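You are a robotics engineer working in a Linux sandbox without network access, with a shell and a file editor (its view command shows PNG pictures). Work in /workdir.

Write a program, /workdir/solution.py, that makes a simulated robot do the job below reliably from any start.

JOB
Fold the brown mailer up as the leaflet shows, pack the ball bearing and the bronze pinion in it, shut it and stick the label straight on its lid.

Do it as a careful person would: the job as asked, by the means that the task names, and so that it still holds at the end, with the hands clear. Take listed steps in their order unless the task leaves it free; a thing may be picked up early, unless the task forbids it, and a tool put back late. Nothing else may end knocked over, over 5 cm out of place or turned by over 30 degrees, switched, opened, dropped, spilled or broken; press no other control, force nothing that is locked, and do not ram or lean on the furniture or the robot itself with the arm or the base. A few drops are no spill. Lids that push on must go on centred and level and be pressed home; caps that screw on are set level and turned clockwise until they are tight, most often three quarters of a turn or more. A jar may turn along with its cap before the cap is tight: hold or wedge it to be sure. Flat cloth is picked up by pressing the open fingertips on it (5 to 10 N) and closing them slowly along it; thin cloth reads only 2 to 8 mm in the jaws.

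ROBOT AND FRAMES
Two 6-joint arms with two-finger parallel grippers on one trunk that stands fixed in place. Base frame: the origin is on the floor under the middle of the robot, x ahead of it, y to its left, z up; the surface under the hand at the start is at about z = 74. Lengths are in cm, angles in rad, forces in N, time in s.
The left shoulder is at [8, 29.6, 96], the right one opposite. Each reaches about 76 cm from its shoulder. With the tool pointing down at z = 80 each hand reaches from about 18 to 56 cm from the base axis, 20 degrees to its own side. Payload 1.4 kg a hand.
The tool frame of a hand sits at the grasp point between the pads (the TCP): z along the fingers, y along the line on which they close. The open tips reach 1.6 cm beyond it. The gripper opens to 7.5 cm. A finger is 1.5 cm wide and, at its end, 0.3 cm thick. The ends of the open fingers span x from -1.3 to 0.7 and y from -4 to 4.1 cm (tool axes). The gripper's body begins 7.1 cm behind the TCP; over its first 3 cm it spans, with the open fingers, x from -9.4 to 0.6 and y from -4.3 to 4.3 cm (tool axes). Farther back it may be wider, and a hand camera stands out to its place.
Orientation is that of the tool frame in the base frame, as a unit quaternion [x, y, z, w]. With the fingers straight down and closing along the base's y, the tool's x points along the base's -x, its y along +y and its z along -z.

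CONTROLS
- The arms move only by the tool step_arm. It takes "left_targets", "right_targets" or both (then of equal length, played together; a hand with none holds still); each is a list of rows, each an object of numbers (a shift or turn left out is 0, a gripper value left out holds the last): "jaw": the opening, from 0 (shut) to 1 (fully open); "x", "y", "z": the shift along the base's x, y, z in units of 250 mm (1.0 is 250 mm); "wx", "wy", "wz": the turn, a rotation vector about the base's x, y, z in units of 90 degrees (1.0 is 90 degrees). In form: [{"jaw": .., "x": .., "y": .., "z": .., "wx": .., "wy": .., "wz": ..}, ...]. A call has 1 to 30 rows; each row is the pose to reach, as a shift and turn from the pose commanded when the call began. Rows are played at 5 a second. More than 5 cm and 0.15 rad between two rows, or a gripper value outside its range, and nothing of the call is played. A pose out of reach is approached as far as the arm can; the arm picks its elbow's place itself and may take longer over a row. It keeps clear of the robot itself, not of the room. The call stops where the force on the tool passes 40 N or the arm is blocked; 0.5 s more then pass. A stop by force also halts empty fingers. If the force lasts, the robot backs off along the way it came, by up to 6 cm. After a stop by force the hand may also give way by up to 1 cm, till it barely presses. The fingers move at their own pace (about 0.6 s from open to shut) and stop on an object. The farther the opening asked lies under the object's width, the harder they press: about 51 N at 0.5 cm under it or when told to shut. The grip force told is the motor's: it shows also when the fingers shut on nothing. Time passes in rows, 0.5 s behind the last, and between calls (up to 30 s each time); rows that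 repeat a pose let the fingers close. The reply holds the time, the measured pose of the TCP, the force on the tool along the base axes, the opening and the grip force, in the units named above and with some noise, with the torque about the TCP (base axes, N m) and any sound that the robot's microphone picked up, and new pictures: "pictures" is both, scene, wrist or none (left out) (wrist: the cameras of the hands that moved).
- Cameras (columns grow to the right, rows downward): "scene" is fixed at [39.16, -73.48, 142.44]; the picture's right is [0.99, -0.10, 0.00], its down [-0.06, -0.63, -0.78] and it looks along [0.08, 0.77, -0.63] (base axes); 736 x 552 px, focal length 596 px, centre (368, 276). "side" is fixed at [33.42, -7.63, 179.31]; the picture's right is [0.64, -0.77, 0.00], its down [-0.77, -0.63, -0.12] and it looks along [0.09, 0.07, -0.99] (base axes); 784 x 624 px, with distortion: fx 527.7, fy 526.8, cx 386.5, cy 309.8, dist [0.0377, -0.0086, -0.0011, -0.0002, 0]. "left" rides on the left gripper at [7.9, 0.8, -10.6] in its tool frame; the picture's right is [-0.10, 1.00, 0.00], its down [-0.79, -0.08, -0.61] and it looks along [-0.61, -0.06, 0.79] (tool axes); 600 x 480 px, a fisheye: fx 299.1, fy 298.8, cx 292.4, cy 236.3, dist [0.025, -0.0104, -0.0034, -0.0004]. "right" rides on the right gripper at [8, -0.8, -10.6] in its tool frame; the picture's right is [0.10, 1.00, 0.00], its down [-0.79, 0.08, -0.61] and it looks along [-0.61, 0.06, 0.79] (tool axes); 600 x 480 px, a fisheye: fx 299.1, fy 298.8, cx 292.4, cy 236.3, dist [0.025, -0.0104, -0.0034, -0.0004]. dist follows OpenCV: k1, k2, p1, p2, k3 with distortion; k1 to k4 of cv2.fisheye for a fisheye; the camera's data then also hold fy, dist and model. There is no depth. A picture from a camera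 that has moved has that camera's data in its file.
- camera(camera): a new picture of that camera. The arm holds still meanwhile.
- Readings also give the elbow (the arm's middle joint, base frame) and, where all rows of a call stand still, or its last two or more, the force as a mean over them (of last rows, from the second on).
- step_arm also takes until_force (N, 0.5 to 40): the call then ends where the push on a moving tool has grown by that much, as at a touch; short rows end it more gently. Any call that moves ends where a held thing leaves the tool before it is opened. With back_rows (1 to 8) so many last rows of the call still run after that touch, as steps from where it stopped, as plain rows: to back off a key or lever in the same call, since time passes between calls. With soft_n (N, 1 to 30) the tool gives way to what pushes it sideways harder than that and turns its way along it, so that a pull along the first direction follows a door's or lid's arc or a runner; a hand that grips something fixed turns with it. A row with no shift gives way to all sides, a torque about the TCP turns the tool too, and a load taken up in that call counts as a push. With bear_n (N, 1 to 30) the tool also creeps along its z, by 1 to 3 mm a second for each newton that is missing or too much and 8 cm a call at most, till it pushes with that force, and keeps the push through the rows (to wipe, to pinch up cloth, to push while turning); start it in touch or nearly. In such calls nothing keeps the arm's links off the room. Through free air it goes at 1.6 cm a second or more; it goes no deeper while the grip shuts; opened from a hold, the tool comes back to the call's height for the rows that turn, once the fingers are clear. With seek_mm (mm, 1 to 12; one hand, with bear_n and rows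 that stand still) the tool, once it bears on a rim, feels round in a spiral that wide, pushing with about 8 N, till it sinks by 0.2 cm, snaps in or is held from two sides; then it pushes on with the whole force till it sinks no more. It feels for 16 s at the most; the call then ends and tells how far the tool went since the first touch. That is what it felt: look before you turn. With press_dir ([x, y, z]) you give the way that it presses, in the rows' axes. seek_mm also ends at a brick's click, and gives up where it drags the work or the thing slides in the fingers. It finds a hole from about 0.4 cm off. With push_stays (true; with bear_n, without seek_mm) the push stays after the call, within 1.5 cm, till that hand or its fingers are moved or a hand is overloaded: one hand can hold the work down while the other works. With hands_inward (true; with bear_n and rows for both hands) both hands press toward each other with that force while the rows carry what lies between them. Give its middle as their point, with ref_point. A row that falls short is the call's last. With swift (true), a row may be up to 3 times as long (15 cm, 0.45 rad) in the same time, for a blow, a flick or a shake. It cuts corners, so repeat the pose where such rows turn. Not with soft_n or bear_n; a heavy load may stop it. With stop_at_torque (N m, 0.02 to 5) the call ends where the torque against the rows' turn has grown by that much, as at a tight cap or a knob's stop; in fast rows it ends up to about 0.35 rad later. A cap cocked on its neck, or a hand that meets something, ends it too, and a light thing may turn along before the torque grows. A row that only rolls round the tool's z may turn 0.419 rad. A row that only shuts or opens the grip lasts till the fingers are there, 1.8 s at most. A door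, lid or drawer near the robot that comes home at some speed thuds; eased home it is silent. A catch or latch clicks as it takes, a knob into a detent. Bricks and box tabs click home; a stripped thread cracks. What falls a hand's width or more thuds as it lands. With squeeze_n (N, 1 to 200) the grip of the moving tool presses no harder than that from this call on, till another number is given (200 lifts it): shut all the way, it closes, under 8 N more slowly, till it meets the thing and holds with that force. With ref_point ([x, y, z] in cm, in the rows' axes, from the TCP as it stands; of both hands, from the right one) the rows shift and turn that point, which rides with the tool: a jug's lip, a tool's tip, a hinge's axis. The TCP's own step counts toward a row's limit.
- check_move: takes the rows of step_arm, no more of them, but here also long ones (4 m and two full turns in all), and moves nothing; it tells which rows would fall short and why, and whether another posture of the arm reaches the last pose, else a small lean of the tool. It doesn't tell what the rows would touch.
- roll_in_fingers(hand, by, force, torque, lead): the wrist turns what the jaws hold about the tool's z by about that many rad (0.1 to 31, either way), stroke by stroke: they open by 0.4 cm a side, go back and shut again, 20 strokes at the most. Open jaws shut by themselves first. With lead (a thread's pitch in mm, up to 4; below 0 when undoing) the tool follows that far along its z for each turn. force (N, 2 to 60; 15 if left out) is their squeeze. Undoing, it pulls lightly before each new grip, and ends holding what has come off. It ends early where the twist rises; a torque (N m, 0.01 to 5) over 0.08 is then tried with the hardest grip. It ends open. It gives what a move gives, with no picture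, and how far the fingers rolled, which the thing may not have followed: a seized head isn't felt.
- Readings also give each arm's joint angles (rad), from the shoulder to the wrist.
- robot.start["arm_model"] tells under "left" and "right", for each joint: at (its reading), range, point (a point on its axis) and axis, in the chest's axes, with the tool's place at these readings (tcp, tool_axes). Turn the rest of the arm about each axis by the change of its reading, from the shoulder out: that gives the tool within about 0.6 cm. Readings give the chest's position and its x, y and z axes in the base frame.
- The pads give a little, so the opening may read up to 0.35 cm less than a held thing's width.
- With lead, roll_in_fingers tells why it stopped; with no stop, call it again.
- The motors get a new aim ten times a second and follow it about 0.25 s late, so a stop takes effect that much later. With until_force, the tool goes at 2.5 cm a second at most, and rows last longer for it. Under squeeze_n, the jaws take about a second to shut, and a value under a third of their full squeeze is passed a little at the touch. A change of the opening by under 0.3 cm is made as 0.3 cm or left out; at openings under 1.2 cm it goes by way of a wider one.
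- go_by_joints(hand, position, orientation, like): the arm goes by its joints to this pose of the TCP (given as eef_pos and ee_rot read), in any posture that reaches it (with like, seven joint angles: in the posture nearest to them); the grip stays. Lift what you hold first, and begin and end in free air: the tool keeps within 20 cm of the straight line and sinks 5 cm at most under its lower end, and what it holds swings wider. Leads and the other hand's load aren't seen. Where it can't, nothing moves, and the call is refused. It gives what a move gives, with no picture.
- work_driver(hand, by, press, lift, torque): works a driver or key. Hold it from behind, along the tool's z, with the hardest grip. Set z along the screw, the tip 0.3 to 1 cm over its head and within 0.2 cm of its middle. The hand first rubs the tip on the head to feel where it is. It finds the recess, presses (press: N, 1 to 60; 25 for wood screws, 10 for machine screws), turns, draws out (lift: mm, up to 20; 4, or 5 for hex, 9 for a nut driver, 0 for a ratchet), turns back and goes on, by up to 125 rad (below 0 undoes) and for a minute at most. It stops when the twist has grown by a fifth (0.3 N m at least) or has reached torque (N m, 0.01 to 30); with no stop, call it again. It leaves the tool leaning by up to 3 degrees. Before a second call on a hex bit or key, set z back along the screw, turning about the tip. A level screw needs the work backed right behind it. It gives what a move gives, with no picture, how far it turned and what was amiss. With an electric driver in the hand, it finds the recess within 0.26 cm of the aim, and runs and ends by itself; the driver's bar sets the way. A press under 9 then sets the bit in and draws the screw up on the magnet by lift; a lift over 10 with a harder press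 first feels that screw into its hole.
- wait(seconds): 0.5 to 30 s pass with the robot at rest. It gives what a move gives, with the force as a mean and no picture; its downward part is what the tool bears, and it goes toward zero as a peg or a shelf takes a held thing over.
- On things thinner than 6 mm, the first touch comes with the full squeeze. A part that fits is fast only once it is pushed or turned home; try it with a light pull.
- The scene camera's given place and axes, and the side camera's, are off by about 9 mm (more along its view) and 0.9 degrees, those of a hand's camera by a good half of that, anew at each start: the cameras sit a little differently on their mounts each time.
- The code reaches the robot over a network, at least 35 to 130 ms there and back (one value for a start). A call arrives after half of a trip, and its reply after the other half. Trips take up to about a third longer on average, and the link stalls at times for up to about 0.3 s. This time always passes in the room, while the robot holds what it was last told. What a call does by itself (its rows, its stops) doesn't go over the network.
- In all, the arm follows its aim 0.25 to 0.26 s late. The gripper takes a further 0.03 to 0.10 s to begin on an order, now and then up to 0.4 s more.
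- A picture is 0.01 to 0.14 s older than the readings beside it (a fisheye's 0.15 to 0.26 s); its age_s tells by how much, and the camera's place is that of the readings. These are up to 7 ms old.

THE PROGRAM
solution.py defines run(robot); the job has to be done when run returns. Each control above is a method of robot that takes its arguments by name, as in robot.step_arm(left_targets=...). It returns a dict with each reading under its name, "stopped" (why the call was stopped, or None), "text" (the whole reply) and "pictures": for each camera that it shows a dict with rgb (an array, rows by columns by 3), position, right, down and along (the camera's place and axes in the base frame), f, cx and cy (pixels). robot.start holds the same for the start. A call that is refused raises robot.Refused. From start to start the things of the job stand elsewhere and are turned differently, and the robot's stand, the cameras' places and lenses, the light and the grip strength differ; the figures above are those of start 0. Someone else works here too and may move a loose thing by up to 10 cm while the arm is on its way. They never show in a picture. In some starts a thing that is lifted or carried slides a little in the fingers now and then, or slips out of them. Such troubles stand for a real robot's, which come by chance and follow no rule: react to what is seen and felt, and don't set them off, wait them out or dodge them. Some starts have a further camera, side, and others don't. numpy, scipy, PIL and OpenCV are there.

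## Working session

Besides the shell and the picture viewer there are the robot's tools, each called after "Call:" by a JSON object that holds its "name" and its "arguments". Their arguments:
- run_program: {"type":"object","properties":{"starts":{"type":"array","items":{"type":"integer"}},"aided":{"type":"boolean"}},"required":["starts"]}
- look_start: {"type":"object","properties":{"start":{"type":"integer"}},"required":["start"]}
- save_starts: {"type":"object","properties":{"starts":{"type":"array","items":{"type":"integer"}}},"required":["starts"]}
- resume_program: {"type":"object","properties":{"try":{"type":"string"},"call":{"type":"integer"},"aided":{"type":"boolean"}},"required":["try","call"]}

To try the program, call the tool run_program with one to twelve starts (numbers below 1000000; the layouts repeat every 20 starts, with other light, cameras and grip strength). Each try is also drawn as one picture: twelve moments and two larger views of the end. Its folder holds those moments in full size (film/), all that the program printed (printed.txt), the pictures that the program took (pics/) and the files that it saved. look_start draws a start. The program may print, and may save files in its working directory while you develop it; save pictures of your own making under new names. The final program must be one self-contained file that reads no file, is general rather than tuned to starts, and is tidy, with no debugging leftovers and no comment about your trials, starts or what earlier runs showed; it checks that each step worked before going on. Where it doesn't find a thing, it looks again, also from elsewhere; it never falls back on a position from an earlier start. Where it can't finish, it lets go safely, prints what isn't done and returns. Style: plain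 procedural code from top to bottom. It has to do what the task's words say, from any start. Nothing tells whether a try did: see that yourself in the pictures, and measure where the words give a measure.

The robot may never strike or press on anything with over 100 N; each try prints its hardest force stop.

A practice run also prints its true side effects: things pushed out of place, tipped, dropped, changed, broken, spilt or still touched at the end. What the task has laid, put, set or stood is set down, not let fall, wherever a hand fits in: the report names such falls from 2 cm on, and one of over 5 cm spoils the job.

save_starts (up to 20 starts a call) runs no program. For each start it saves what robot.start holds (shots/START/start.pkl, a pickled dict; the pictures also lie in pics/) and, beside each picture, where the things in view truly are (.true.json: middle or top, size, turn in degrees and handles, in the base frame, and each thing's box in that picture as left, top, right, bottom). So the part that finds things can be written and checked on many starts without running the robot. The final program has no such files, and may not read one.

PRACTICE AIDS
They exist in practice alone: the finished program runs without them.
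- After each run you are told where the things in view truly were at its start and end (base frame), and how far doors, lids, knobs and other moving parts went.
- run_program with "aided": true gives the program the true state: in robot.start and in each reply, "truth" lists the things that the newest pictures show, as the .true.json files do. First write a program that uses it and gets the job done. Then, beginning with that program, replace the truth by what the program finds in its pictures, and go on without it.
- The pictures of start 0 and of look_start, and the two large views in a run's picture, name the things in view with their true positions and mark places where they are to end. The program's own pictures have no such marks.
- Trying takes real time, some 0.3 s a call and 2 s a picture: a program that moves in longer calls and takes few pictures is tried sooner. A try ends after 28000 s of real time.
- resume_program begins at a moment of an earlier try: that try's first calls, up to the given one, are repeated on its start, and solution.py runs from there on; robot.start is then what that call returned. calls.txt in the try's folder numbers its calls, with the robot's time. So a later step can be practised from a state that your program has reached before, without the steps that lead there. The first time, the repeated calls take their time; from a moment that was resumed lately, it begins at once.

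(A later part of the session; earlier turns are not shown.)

```bash
cd /workdir; ls my | head -150; wc -l my/p*.py
```

```text
a.png
b.png
body.py
body_pinch.py
cal_11.pkl
cal_16.pkl
cal_2.pkl
cal_7.pkl
dev.py
dev_extra.py
dry.py
dry2.py
dry_extra.py
dryall.sh
geo.py
kin.py
lib0.py
lib1.py
lib2.py
lib3.py
lib4.py
lin55.pkl
mk.py
mk.sh
mont.py
off.py
p0.py
p1.py
p2.py
p2b.py
p2c.py
p3.py
p4.py
p4b.py
p5.py
parts.py
rec55.pkl
rec_007.pkl
sc_0.png
sc_12.png
sc_16.png
sc_4.png
sc_8.png
show.sh
srch.py
st.py
st_025.py
st_051.py
st_053.py
st_054.py
st_cal.py
t1.py
t10.py
t11.py
t12.py
t13.py
t14.py
t15.py
t16.py
t17.py
t18.py
t19.py
t2.py
t20.py
t21.py
t22.py
t23.py
t24.py
t25.py
t26.py
t27.py
t28.py
t29.py
t3.py
t30.py
t31.py
t32.py
t33.py
t4.py
t5.py
t6.py
t7.py
t8.py
t9.py
tmpl.npy
tmpl.py
vis.py
   67 my/p0.py
  183 my/p1.py
  197 my/p2.py
   75 my/p2b.py
   57 my/p2c.py
  294 my/p3.py
  120 my/p4.py
   74 my/p4b.py
   34 my/p5.py
    5 my/parts.py
 1106 total
```

```bash
cd /workdir/my; cat p0.py p1.py
```

```text
"""Folds the brown mailer, packs the bearing and the pinion, shuts it and labels it.

Lengths are in cm, forces in N and angles in degrees, joint angles aside. The box frame sits in the
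middle of the mailer's base: u points to the lid, v to the left and z up from the table.
"""
import re

import cv2
import numpy as np
from scipy.optimize import least_squares
from scipy.spatial.transform import Rotation

TABLE = 74.0
CARD = 0.28
HAND = {1: 'left', -1: 'right'}
MIRROR = np.diag([1.0, -1.0, 1.0])

STATE = {}
ARM = {}


# ---------------------------------------------------------------- geometry

def cs(angle):
    return np.cos(np.radians(angle)), np.sin(np.radians(angle))


def turn(axis, angle):
    c, s = cs(angle)
    K = np.array([[0, -axis[2], axis[1]], [axis[2], 0, -axis[0]], [-axis[1], axis[0], 0]])
    return np.eye(3) + s * K + (1 - c) * K @ K


def rx(angle):
    return turn((1, 0, 0), angle)


def ry(angle):
    return turn((0, 1, 0), angle)


def rz(angle):
    return turn((0, 0, 1), angle)


def rotvec(R):
    return Rotation.from_matrix(R).as_rotvec()


def matrix(vector):
    return cv2.Rodrigues(np.asarray(vector, float))[0]


def blend(x, knots, rows):
    return np.array([np.interp(x, knots, column) for column in np.array(rows, float).T])


def aimed(azimuth, tilt, roll=0):
    """Tool orientation: the fingers tilt from straight down toward the azimuth."""
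    return rz(azimuth) @ ry(-tilt) @ np.diag([-1.0, 1.0, -1.0]) @ rz(roll)


def astride(pitch, lean=0):
    """Tool orientation that pinches a panel standing at this pitch, leaning in from the left."""
    return aimed(0, 90 - pitch, 90) @ ry(-lean)


# ---------------------------------------------------------------- the arms

JOINTS = [0, 1, 3, 4, 5, 6]
TIP = np.array([0.1, 0, 1.6])
STIFFNESS = np.array([8000, 8000, 8000, 1000, 1000, 1000])
FRICTION = np.radians([.25, .75, .57, .48, .42, .36])
PLAY = np.radians([.25, .05, .05, .04, .08, .02])
# An arm's errors: six joint offsets, then shift and turn of its shoulder and of its camera.
ERROR_MEAN = np.array([-.5, 1.4, -.8, 1.5, 0, 0] + [0, 0, 0, 0, -.7, 0] + [0] * 6)
ERROR_SPREAD = np.array([3.0] * 6 + [.3, .3, .3, .5, .5, .2] + [.4] * 6)


def require(condition, trouble):
    if not condition:
        raise RuntimeError(trouble)


def load_arm(start, k):
    given = start['arm_model'][HAND[k]]
    chest = np.array(start['chest position'])
    at, limits, points, axes = (np.array(given[key])[JOINTS] for key in ('at', 'range', 'point', 'axis'))
    model = dict(at=at, limits=limits, points=points + chest, axes=axes / np.linalg.norm(axes, axis=1)[:, None],
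                 tcp=given['tcp'] + chest, R=Rotation.from_matrix(np.array(given['tool_axes']).T).as_matrix())
    ARM[k] = dict(nominal=model, errors=ERROR_MEAN, real=corrected(model, ERROR_MEAN), jaw=1.0)
    resync(k)


def corrected(model, errors):
    tilt, shoulder = matrix(np.radians(errors[9:12])), model['points'][0]
    shift = shoulder - tilt @ shoulder + errors[6:9]
    return dict(model, at=model['at'] - np.radians(errors[:6]), points=model['points'] @ tilt.T + shift,
                axes=model['axes'] @ tilt.T, tcp=tilt @ model['tcp'] + shift, R=tilt @ model['R'])


def forward(model, q):
    """The TCP and the tool's orientation, and each joint's point and axis."""
    R, t, points, axes = np.eye(3), np.zeros(3), [], []
    for point, axis, angle in zip(model['points'], model['axes'], q - model['at']):
        points.append(R @ point + t)
        axes.append(R @ axis)
        R = R @ matrix(axis * angle)
        t = points[-1] - R @ point
    return R @ model['tcp'] + t, R @ model['R'], np.array(points), np.array(axes)


def inverse(model, tip, R, q):
    """The joint angles near q that bring the fingertips to a pose, and by how much they miss it.

    At a joint's limit the orientation gives way sooner than the position.
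    """
    low, high = (model['limits'] + [0.06, -0.06]).T
    for _ in range(25):
        tcp, now, points, axes = forward(model, q)
        miss = np.r_[tip - tcp - now @ TIP, 6 * rotvec(R @ now.T)]
        if np.linalg.norm(miss) < 3e-3:
            break
        jacobian = np.vstack([np.cross(axes, tcp + now @ TIP - points).T, 6 * axes.T])
        for _ in range(2):
            change = np.linalg.solve(jacobian.T @ jacobian + 0.2 * np.eye(6), jacobian.T @ miss)
            jacobian[:, ((q <= low) & (change < 0)) | ((q >= high) & (change > 0))] = 0
        q = np.clip(q + change * 0.4 / max(0.4, np.abs(change).max()), low, high)
    return q, np.linalg.norm(miss)


def reading(k, name):
    return STATE['reply'][f'{HAND[k]}_{name}']


def joints(k):
    return np.array(reading(k, 'joint angles'))[JOINTS]


def resync(k):
    ARM[k].update(command=joints(k), aim=joints(k), way=np.zeros(6), load=np.zeros(6))


def tip_pose(k, q):
    tcp, R = forward(ARM[k]['real'], q)[:2]
    return tcp + R @ TIP, R


def tip_now(k):
    return tip_pose(k, joints(k) - ARM[k]['way'] * PLAY)


def yielding(model, q, load):
    """How far the soft joints must be driven past q for the fingertips to exert this load."""
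    tcp, R, points, axes = forward(model, q)
    return (np.cross(axes, tcp + R @ TIP - points) @ load[:3] + axes @ load[3:]) / STIFFNESS


def goal(k, tip, R, jaw=0, force=(0, 0, 0), torque=(0, 0, 0)):
    """A way point in the base frame, with the force and torque (N cm) to exert there."""
    return dict(k=k, tip=np.array(tip, float), R=R, jaw=jaw, load=np.r_[force, torque])


def in_box(point):
    x, y, yaw = STATE['box']
    return rz(yaw) @ point + [x, y, TABLE]


def spot(k, point, R, jaw=0, finger=0, force=(0, 0, 0), torque=(0, 0, 0)):
    """A way point in the box frame, given for the left hand and mirrored for the right one.

    With finger at 1 or -1, that fingertip goes to the point instead of the middle of the jaws.
    """
    lever = R[:, 1] * finger * 3.75 * jaw
    point, torque = point - lever, torque + np.cross(lever, force)
    if k < 0:
        point, force, torque, R = MIRROR @ point, MIRROR @ force, -MIRROR @ torque, MIRROR @ R @ MIRROR
    yaw = rz(STATE['box'][2])
    return goal(k, in_box(point), yaw @ R, jaw, yaw @ force, yaw @ torque)


def plan(paths, step):
    """Each hand's states along its way points, with commands that lead by friction and load."""
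    states = {path[0]['k']: [] for path in paths}
    last = {k: dict(ARM[k], **dict(zip(('tip', 'R'), tip_pose(k, ARM[k]['aim'])))) for k in states}
    for index in range(max(map(len, paths))):
        legs = [(last[path[0]['k']], path[min(index, len(path) - 1)]) for path in paths]
        count = int(np.ceil(max(max(np.linalg.norm(b['tip'] - a['tip']) / step - 0.01, 1,
                                    np.linalg.norm(rotvec(b['R'] @ a['R'].T)) / 0.11,
                                    np.linalg.norm((b['load'] - a['load'])[:3]) / 5) for a, b in legs)))
        for a, b in legs:
            k, aim, way = b['k'], a['aim'], a['way']
            for part in np.arange(1, count + 1) / count:
                tip, load, jaw = (a[key] + (b[key] - a[key]) * part for key in ('tip', 'load', 'jaw'))
                q, _ = inverse(ARM[k]['real'], tip, matrix(rotvec(b['R'] @ a['R'].T) * part) @ a['R'], aim)
                aim, way = q, np.clip(way + (q - aim) / np.radians(0.4), -1, 1)
                command = aim + way * (FRICTION + PLAY) + yielding(ARM[k]['real'], aim, load)
                states[k].append(dict(aim=aim, way=way, command=command, load=load, jaw=jaw))
            last[k] = dict(b, aim=aim, way=way)
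    return states


def make_rows(states, first, pace):
    """The rows of one call from this state on, and for each row the state that it leads to."""
    rows, leads = {k: [] for k in states}, []
    origin = {k: forward(ARM[k]['nominal'], ARM[k]['command']) for k in states}
    for index in range(first, max(map(len, states.values()))):
        legs = {k: (states[k][index - 1]['command'] if index > first else ARM[k]['command'],
                    states[k][index]['command']) for k in states}
        ends = [[forward(ARM[k]['nominal'], q) for q in leg] for k, leg in legs.items()]
        count = 1 + int(max(max(np.linalg.norm(b[0] - a[0]) / pace, np.linalg.norm(rotvec(b[1] @ a[1].T)) / 0.135)
                            for a, b in ends))
        if len(leads) + count > 30:
            break
        leads += [index] * count
        for k, (a, b) in legs.items():
            for part in np.arange(1, count + 1) / count:
                tcp, R = forward(ARM[k]['nominal'], a + (b - a) * part)[:2]
                values = *(tcp - origin[k][0]) / 25, *rotvec(R @ origin[k][1].T) / (np.pi / 2), \
                    np.clip(states[k][index]['jaw'], 0, 1)
                rows[k].append(dict(zip(('x', 'y', 'z', 'wx', 'wy', 'wz', 'jaw'), map(float, values))))
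    return rows, leads


def move(*paths, step=3.0, hold=0, **options):
    """Moves one hand or both together, each to a way point or along a list of them.

    After a first stop by force the rest is tried slowly; a second one ends the step.
    """
    states = plan([path if isinstance(path, list) else [path] for path in paths], step)
    for k in states:
        states[k] += states[k][-1:] * hold
    index, pace = 0, 4.3
    while index < max(map(len, states.values())):
        rows, leads = make_rows(states, index, pace)
        reply = STATE['reply'] = STATE['robot'].step_arm(**{f'{HAND[k]}_targets': rows[k] for k in rows}, **options)
        STATE['sounds'] += reply.get('heard') or ''
        trouble = reply['stopped'] or next((key for key in reply if 'out of reach' in key), None)
        if not trouble:
            index = leads[-1] + 1
            for k in states:
                ARM[k].update(states[k][leads[-1]])
            continue
        for k in states:
            resync(k)
        row = re.search(r'row (\d+)', trouble)
        if 'left the tool' not in trouble:
            require(row and 'force' in trouble and pace > 1, f'the arm stopped ({trouble})')
            pace = 0.7
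        index = leads[min(len(leads), int(row.group(1))) - 1]
```

```bash
cd /workdir/my; cat p2.py p2b.py p2c.py
```

```text
# ---------------------------------------------------------------- the mailer's shape

def make_panels():
    """Each panel's parent, hinge point, hinge axis and outline on the flat blank."""
    def mirrored(points):
        return [(u, -v) for u, v in points[::-1]]

    middle = {
        'base': (None, 0, 0, [(-5.9, 9.33), (5.9, 9.33)]),
        'front': ('base', -5.9, 1, [(-11, .01), (-11.3, .8), (-12, 1.15), (-12, 9), (-5.9, 9)]),
        'back': ('base', 5.9, -1, [(5.9, 9), (11.96, 9)]),
        'lid': ('back', 11.96, -1, [(11.96, 8.23), (23.4, 8.23)]),
        'tuck': ('lid', 23.4, -1, [(23.4, 7.7), (26.7, 7.7), (27.8, 7.4), (28.6, 6.6), (28.9, 5.5)])}
    sides = {
        'front ear': ('front', 9, [(-11.8, 9), (-11.6, 12), (-10.2, 14.3), (-6.2, 14.3), (-6.2, 9)]),
        'back ear': ('back', 9, [(6.2, 9), (6.2, 14.3), (10.2, 14.3), (11.6, 12), (11.8, 9)]),
        'outer wall': ('base', 9.33, [(-6, 9.33), (-6, 15.44), (6, 15.44), (6, 9.33)]),
        'wall top': ('outer wall', 15.44, [(-5.65, 15.44), (-5.65, 16.11), (5.65, 16.11), (5.65, 15.44)]),
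        'inner wall': ('wall top', 16.11, [(-5.65, 16.11), (-5.3, 22), (5.3, 22), (5.65, 16.11)]),
        'wing': ('lid', 8.23, [(12.3, 8.23), (12.9, 9.8), (14.3, 11.4), (17.1, 13.4), (21.1, 13.4),
                               (22.8, 8.23)])}
    panels = {name: (parent, (u, 0, 0), (0, sign, 0), half + mirrored(half))
              for name, (parent, u, sign, half) in middle.items()}
    for k, side in HAND.items():
        for name, (parent, v, outline) in sides.items():
            parent = parent if parent in middle else f'{side} {parent}'
            panels[f'{side} {name}'] = (parent, (0, k * v, 0), (k, 0, 0), outline if k > 0 else mirrored(outline))
    return panels


def rim_points(outline, step=0.5):
    corners = np.array(outline, float)
    points = []
    for a, b in zip(corners, np.roll(corners, -1, 0)):
        count = max(1, round(np.linalg.norm(b - a) / step))
        points += [a + (b - a) * i / count for i in range(count)]
    return np.array(points)


def face_points(outline, step=1.2):
    grid = np.mgrid[-12.3:29:step, -21.6:22:step].reshape(2, -1).T
    return grid[[cv2.pointPolygonTest(np.float32(outline), tuple(p), False) > 0 for p in grid]]


PANELS = make_panels()
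RIMS = {name: rim_points(panel[3]) for name, panel in PANELS.items()}
FACES = {name: face_points(panel[3]) for name, panel in PANELS.items()}


def frames(box, folds):
    """For each panel, the turn and shift that take it from the flat blank to its place."""
    placed = {'base': (rz(box[2]), np.array([box[0], box[1], TABLE + CARD / 2]))}
    for name, (parent, point, axis, _) in PANELS.items():
        if parent:
            R, t = placed[parent]
            fold = turn(axis, folds.get(name, 0))
            placed[name] = (R @ fold, t + R @ (point - fold @ point))
    return placed


def place(frame, points):
    return points @ frame[0][:, :2].T + frame[1]


# ---------------------------------------------------------------- pictures

def make_view(picture):
    """A picture with its camera and its colour maps, balanced on the green table top."""
    view = {key: picture.get(key) for key in ('f', 'cx', 'cy', 'dist', 'model')}
    view['fy'] = picture.get('fy') or picture['f']
    view['p'] = np.array(picture['position'], float)
    view['R'] = Rotation.from_matrix(np.array([picture[key] for key in ('right', 'down', 'along')]).T).as_matrix()
    rgb = view['rgb'] = cv2.GaussianBlur(picture['rgb'].astype('f4'), (0, 0), 0.8)
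    red, yellow = np.log((rgb[..., 0] + 6) / (rgb[..., 1] + 6)), np.log((rgb[..., 1] + 6) / (rgb[..., 2] + 6))
    table = (red < -0.07) & (yellow > 0.08) & (rgb[..., 1] > 60)
    red -= np.median(red[table]) if table.any() else -0.18
    yellow -= np.median(yellow[table]) if table.any() else 0.26
    view['red'], view['yellow'], view['warm'] = red, yellow, rgb[..., 0] - rgb[..., 1]
    view['table'] = ((red < 0.11) & (yellow > -0.12) & (rgb[..., 1] > 30)).astype('f4')
    view['card'] = ((red > 0.28) & (red < 0.75) & (yellow > -0.02)).astype('f4')
    return view


def project(view, points):
    x, y, z = np.moveaxis((points - view['p']) @ view['R'], -1, 0)
    k = view['dist']
    if view['model'] == 'fisheye':
        r = np.maximum(np.hypot(x, y), 1e-9)
        t = np.arctan2(r, z)
        s = np.minimum(t, 1.2) ** 2
        scale = t * (1 + s * (k[0] + s * (k[1] + s * (k[2] + s * k[3])))) / r
        x, y = x * scale, y * scale
    else:
        x, y = x / z, y / z
        if k is not None:
            s = np.minimum(x * x + y * y, 2)
            scale = 1 + s * (k[0] + s * (k[1] + s * k[4]))
            x, y = (x * scale + 2 * k[2] * x * y + k[3] * (s + 2 * x * x),
                    y * scale + 2 * k[3] * x * y + k[2] * (s + 2 * y * y))
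    return np.stack([view['cx'] + view['f'] * x, view['cy'] + view['fy'] * y], -1)


def sample(image, pixels):
    pixels = np.asarray(pixels, 'f4')
    values = cv2.remap(image, pixels.reshape(len(pixels), -1, 2), None, cv2.INTER_LINEAR)
    return values.reshape(pixels.shape[:-1] + image.shape[2:])


def silhouette(view, placed):
    mask = np.zeros(view['red'].shape, np.uint8)
    for name, frame in placed.items():
        for side in (-0.5, 0.5):
            pixels = project(view, place(frame, RIMS[name]) + side * CARD * frame[0][:, 2])
            cv2.fillPoly(mask, [np.int32(pixels * 16)], 1, shift=4)
    return mask.astype('f4')


def slopes(view, points, normals):
    """How far each point's image moves along its normal per cm that the point moves."""
    moved = project(view, points[:, None] + 0.01 * np.eye(3)) - project(view, points)[:, None]
    return (moved * normals[:, None]).sum(-1) / 0.01


def strongest(response, offsets, reach, least):
    """For each row of responses, the offset of the best peak near zero, and whether there is one."""
    weighed = response * np.exp(-0.5 * (offsets / reach) ** 2)
    rows, best = np.arange(len(response)), np.clip(weighed.argmax(1), 1, len(offsets) - 2)
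    before, peak, after = (response[rows, best + i] for i in (-1, 0, 1))
    shift = np.clip(0.5 * (before - after) / np.minimum(before - 2 * peak + after, -1e-6), -1, 1)
    return offsets[best] + shift * (offsets[1] - offsets[0]), weighed[rows, best] > least


def card_edges(view, placed, reach):
    """Matches the mailer's silhouette with edges between card and table, up to reach pixels away.

    Returns the matched points, their panels, their slopes and how far outward each edge lies.
    """
    owner = np.repeat(np.arange(len(RIMS)), [len(rim) for rim in RIMS.values()])
    a = np.concatenate([place(placed[name], rim) for name, rim in RIMS.items()])
    b = np.concatenate([place(placed[name], np.roll(rim, -1, 0)) for name, rim in RIMS.items()])
    faces = np.array([frame[0][:, 2] for frame in placed.values()])[owner]
    points, along = (a + b) / 2, project(view, b) - project(view, a)
    length = np.linalg.norm(along, axis=1)
    normals = along[:, ::-1] * [1, -1] / np.maximum(length, 1e-9)[:, None]
    mask, pixels = silhouette(view, placed), project(view, points)
    gap = np.abs((slopes(view, points, normals) * faces).sum(1))[:, None] * CARD / 2 + 1.6
    ahead, behind = (sample(mask, pixels + side * gap * normals) for side in (1, -1))
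    normals *= np.sign(behind - ahead)[:, None]
    points += faces * np.sign((slopes(view, points, normals) * faces).sum(1))[:, None] * CARD / 2
    keep = (np.minimum(ahead, behind) < 0.3) & (np.maximum(ahead, behind) > 0.7) & (length > 0.3)
    if not keep.any():
        return points[keep], owner[keep], points[keep], length[keep]
    points, normals, owner = points[keep], normals[keep], owner[keep]
    offsets = np.arange(-reach - 5, reach + 5.1, 0.5)
    line = project(view, points)[:, None] + offsets[:, None] * normals[:, None]
    warm, card, table = (sample(view[key], line) for key in ('warm', 'card', 'table'))
    response = (warm[:, 4:-8] - warm[:, 8:-4]) * (card[:, :-12] > 0.3) * (table[:, 12:] > 0.3)
    errors, found = strongest(response, offsets[6:-6], reach, 7)
    return points[found], owner[found], slopes(view, points, normals)[found], errors[found]


def robust_step(jacobian, errors, scale, prior, pull=0):
    """A least-squares step that ignores outliers; also its information matrix and the weights."""
    step = np.zeros(jacobian.shape[1])
    for widen in (4, 3, 2, 1, 1, 1):
        weights = 1 / (1 + ((errors - jacobian @ step) / (scale * widen)) ** 2) ** 2
        information = (jacobian.T * weights) @ jacobian
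        step = np.linalg.solve(information + prior, (jacobian.T * weights) @ errors + pull)
    return step, information, weights


def align(view, placed, reaches):
    """Moves the view's camera till the mailer's outline fits; returns how well that fixes the camera."""
    for reach in reaches:
        points, _, slope, errors = card_edges(view, placed, reach)
        jacobian = -np.c_[slope, np.cross(points - view['p'], slope)]
        step, information, weights = robust_step(jacobian, errors, max(reach / 4, 0.8),
                                                 np.diag([1, 1, 1, 100, 100, 100]) * reach)
        view['p'], view['R'] = view['p'] + step[:3], matrix(step[3:]) @ view['R']
    return information, weights.sum()


def search(views, box, folds, rounds):
    """The pose near box at which the mailer covers the most card and the least table."""
    placed = frames((0, 0, 0), folds)
    cloud = np.concatenate([place(placed[name], face) for name, face in FACES.items()])
    for shift, count, angle, turns in rounds:
        grid = np.mgrid[-count:count + 1, -count:count + 1, 0:1].reshape(3, -1).T * shift + [box[0], box[1], 0]
        best = []
        for yaw in box[2] + np.arange(-turns, turns + 1) * angle:
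            points = grid[:, None] + cloud @ rz(yaw).T
            score = sum(sample(0.5 * view['card'] - view['table'], project(view, points)).mean(1) for view in views)
            best.append((score.max(), *grid[score.argmax(), :2], yaw))
        box = np.array(max(best)[1:])
    return box


# ---------------------------------------------------------------- calibration and tracking

def wrist_camera(view, model, errors):
    """Where a hand's camera truly was, given the arm's corrected model and its errors."""
    tcp, R = forward(ARM[view['k']]['nominal'], view['q'])[:2]
    real_tcp, real_R = forward(model, view['q'] - view['way'] * PLAY)[:2]
    return (real_tcp + real_R @ (R.T @ (view['told'][0] - tcp) + errors[12:15]),
            real_R @ matrix(np.radians(errors[15:])) @ R.T @ view['told'][1])


def put_camera(view):
    if 'k' in view:
        view['p'], view['R'] = wrist_camera(view, ARM[view['k']]['real'], ARM[view['k']]['errors'])
    elif view['name'] in STATE['cameras']:
        view['p'], view['R'] = STATE['cameras'][view['name']]


def look(camera):
    """A new view from a fixed camera, given by its name, or from a hand's, given by its side."""
    name = HAND.get(camera, camera)
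    view = dict(make_view(STATE['robot'].camera(camera=name)['pictures'][name]), name=name)
    if camera in HAND:
        view.update(k=camera, q=joints(camera), way=ARM[camera]['way'], told=(view['p'], view['R']))
    put_camera(view)
    return view


def box_motion(box, other):
    """The turn and shift that carry things from one box pose to another."""
    R = rz(other[2] - box[2])
    return R, np.r_[other[:2], 0] - R @ np.r_[box[:2], 0]


def fit_arms(views, box):
    """Finds the arms' errors, and the blank's pose, that explain where the views were taken."""
    def residuals(x):
        errors = {1: x[3:21], -1: x[21:]}
        models = {k: corrected(ARM[k]['nominal'], errors[k]) for k in HAND}
        R, t = box_motion(box, x[:3])
        parts = [(errors[k] - ERROR_MEAN) / ERROR_SPREAD for k in HAND]
        for view in views:
            p, axes = wrist_camera(view, models[view['k']], errors[view['k']])
            parts.append(view['trust'] @ np.r_[R @ view['p'] + t - p, rotvec(R @ view['R'] @ axes.T)])
        return np.concatenate(parts)

    fit = least_squares(residuals, np.r_[box, ARM[1]['errors'], ARM[-1]['errors']], loss='soft_l1', f_scale=2,
                        max_nfev=15, ftol=1e-4)
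    for k, errors in ((1, fit.x[3:21]), (-1, fit.x[21:])):
        ARM[k].update(errors=errors, real=corrected(ARM[k]['nominal'], errors))
    return fit.x[:3], np.median(np.abs(fit.fun))


def align_afresh(view, box, reaches):
    R, t = box_motion(search([view], box, {}, [(1.5, 4, 4, 3), (.5, 2, 1.5, 2)]), box)
    view['p'], view['R'] = R @ view['p'] + t, R @ view['R']
    return align(view, frames(box, {}), reaches)


def calibrate(wrist_views, fixed_views, box):
    """Uses the flat blank as a target for the arms and all cameras; returns whether it all agrees."""
    for attempt in range(3):
        for view in wrist_views:
            put_camera(view)
            information, view['matches'] = (align(view, frames(box, {}), (12, 8, 5, 3, 2, 2)) if attempt else
                                            align_afresh(view, box, (30, 24, 18, 12, 8, 5, 3)))
            scatter = np.linalg.inv(information + 1e-3 * np.eye(6)) + np.diag([1e-3] * 3 + [1e-6] * 3)
            view['trust'] = np.linalg.cholesky(np.linalg.inv(scatter)).T
        box, misfit = fit_arms([view for view in wrist_views if view['matches'] > 30], box)
    STATE['box'] = box
    for view in fixed_views:
        if align_afresh(view, box, (12, 8, 5, 3, 2, 2))[1] > 60:
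            STATE['cameras'][view['name']] = view['p'], view['R']
    return misfit < 2 and 'scene' in STATE['cameras']


def hinge(placed, name):
    """A point on a panel's hinge, the hinge's axis, and which panels turn with it."""
    parent, point, axis, _ = PANELS[name]
    R, t = placed[parent]
    carried = {name}
    for other, panel in PANELS.items():
        if panel[0] in carried:
            carried.add(other)
    return R @ point + t, R @ axis, np.array([other in carried for other in PANELS])


def fit_box(views, box, folds):
    """Fits the box's pose and the given folds to the views; also tells how many edge points agree."""
    x = expected = np.r_[box, list(folds.values())]
    spread = np.r_[3, 3, 10, [4] * len(folds), [0.1] * 3 * len(views)]
    for reach in (1.6, 1.1, 0.7, 0.45, 0.3):
        placed = frames(x[:3], dict(zip(folds, x[3:])))
        hinges = [(placed['base'][1], [0, 0, 1], np.ones(len(PANELS)))] + [hinge(placed, name) for name in folds]
        jacobians, misses = [], []
        for index, view in enumerate(views):
            pixels = max(2, round(reach * view['f'] / np.linalg.norm(view['p'] - placed['base'][1])))
            points, owner, slope, errors = card_edges(view, placed, pixels)
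            turns = [np.radians(np.cross(points - origin, slope) @ axis) * carried[owner]
                     for origin, axis, carried in hinges]
            own_shift = np.kron(np.eye(len(views))[index], slope)
            jacobians.append(np.c_[slope[:, :2], np.transpose(turns), own_shift] / max(pixels / 4, 0.8))
            misses.append(errors / max(pixels / 4, 0.8))
        pull = np.r_[expected - x, np.zeros(3 * len(views))] / spread ** 2
        step, _, weights = robust_step(np.vstack(jacobians), np.concatenate(misses), 1, np.diag(spread ** -2.0), pull)
        x = x + step[:len(x)]
    return x[:3], dict(zip(folds, x[3:])), weights.sum()


def locate(folds=None):
    """Finds the mailer anew with all cameras, expecting these newly made folds."""
    STATE['folds'].update(folds or {})
    views = STATE['views'] = [look(camera) for camera in (*STATE['cameras'], 1, -1)]
    guesses = [STATE['box'], search(views[:-2], STATE['box'], STATE['folds'], [(2, 6, 8, 3), (.7, 2, 3, 2)])]
    box, angles, matches = max((fit_box(views, guess, STATE['folds']) for guess in guesses), key=lambda fit: fit[2])
    if matches < 25:
        raise RuntimeError('the mailer is not to be seen')
    STATE.update(box=box, angles=angles, matches=matches)


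def table_edge(views):
    """The x at which the table begins, from the views that look down on its near edge."""
    x = np.arange(18, 36, 0.1)
    grid = np.stack(np.meshgrid(x, np.arange(-18, 24.0), TABLE), -1)[:, :, 0]
    rises = []
    for view in views:
        pixels = project(view, grid)
        top = sample(view['table'], pixels)
        off = (1 - top - sample(view['card'], pixels)) * (sample(view['rgb'][..., 1], pixels) > 30)
        rises.append((top[:, 6:] * off[:, :-6]).sum(0) * (view['p'][0] > x[3:-3] + 3))
    return x[3:-3][np.convolve(np.sum(rises, 0), np.hanning(9), 'same').argmax()]
```

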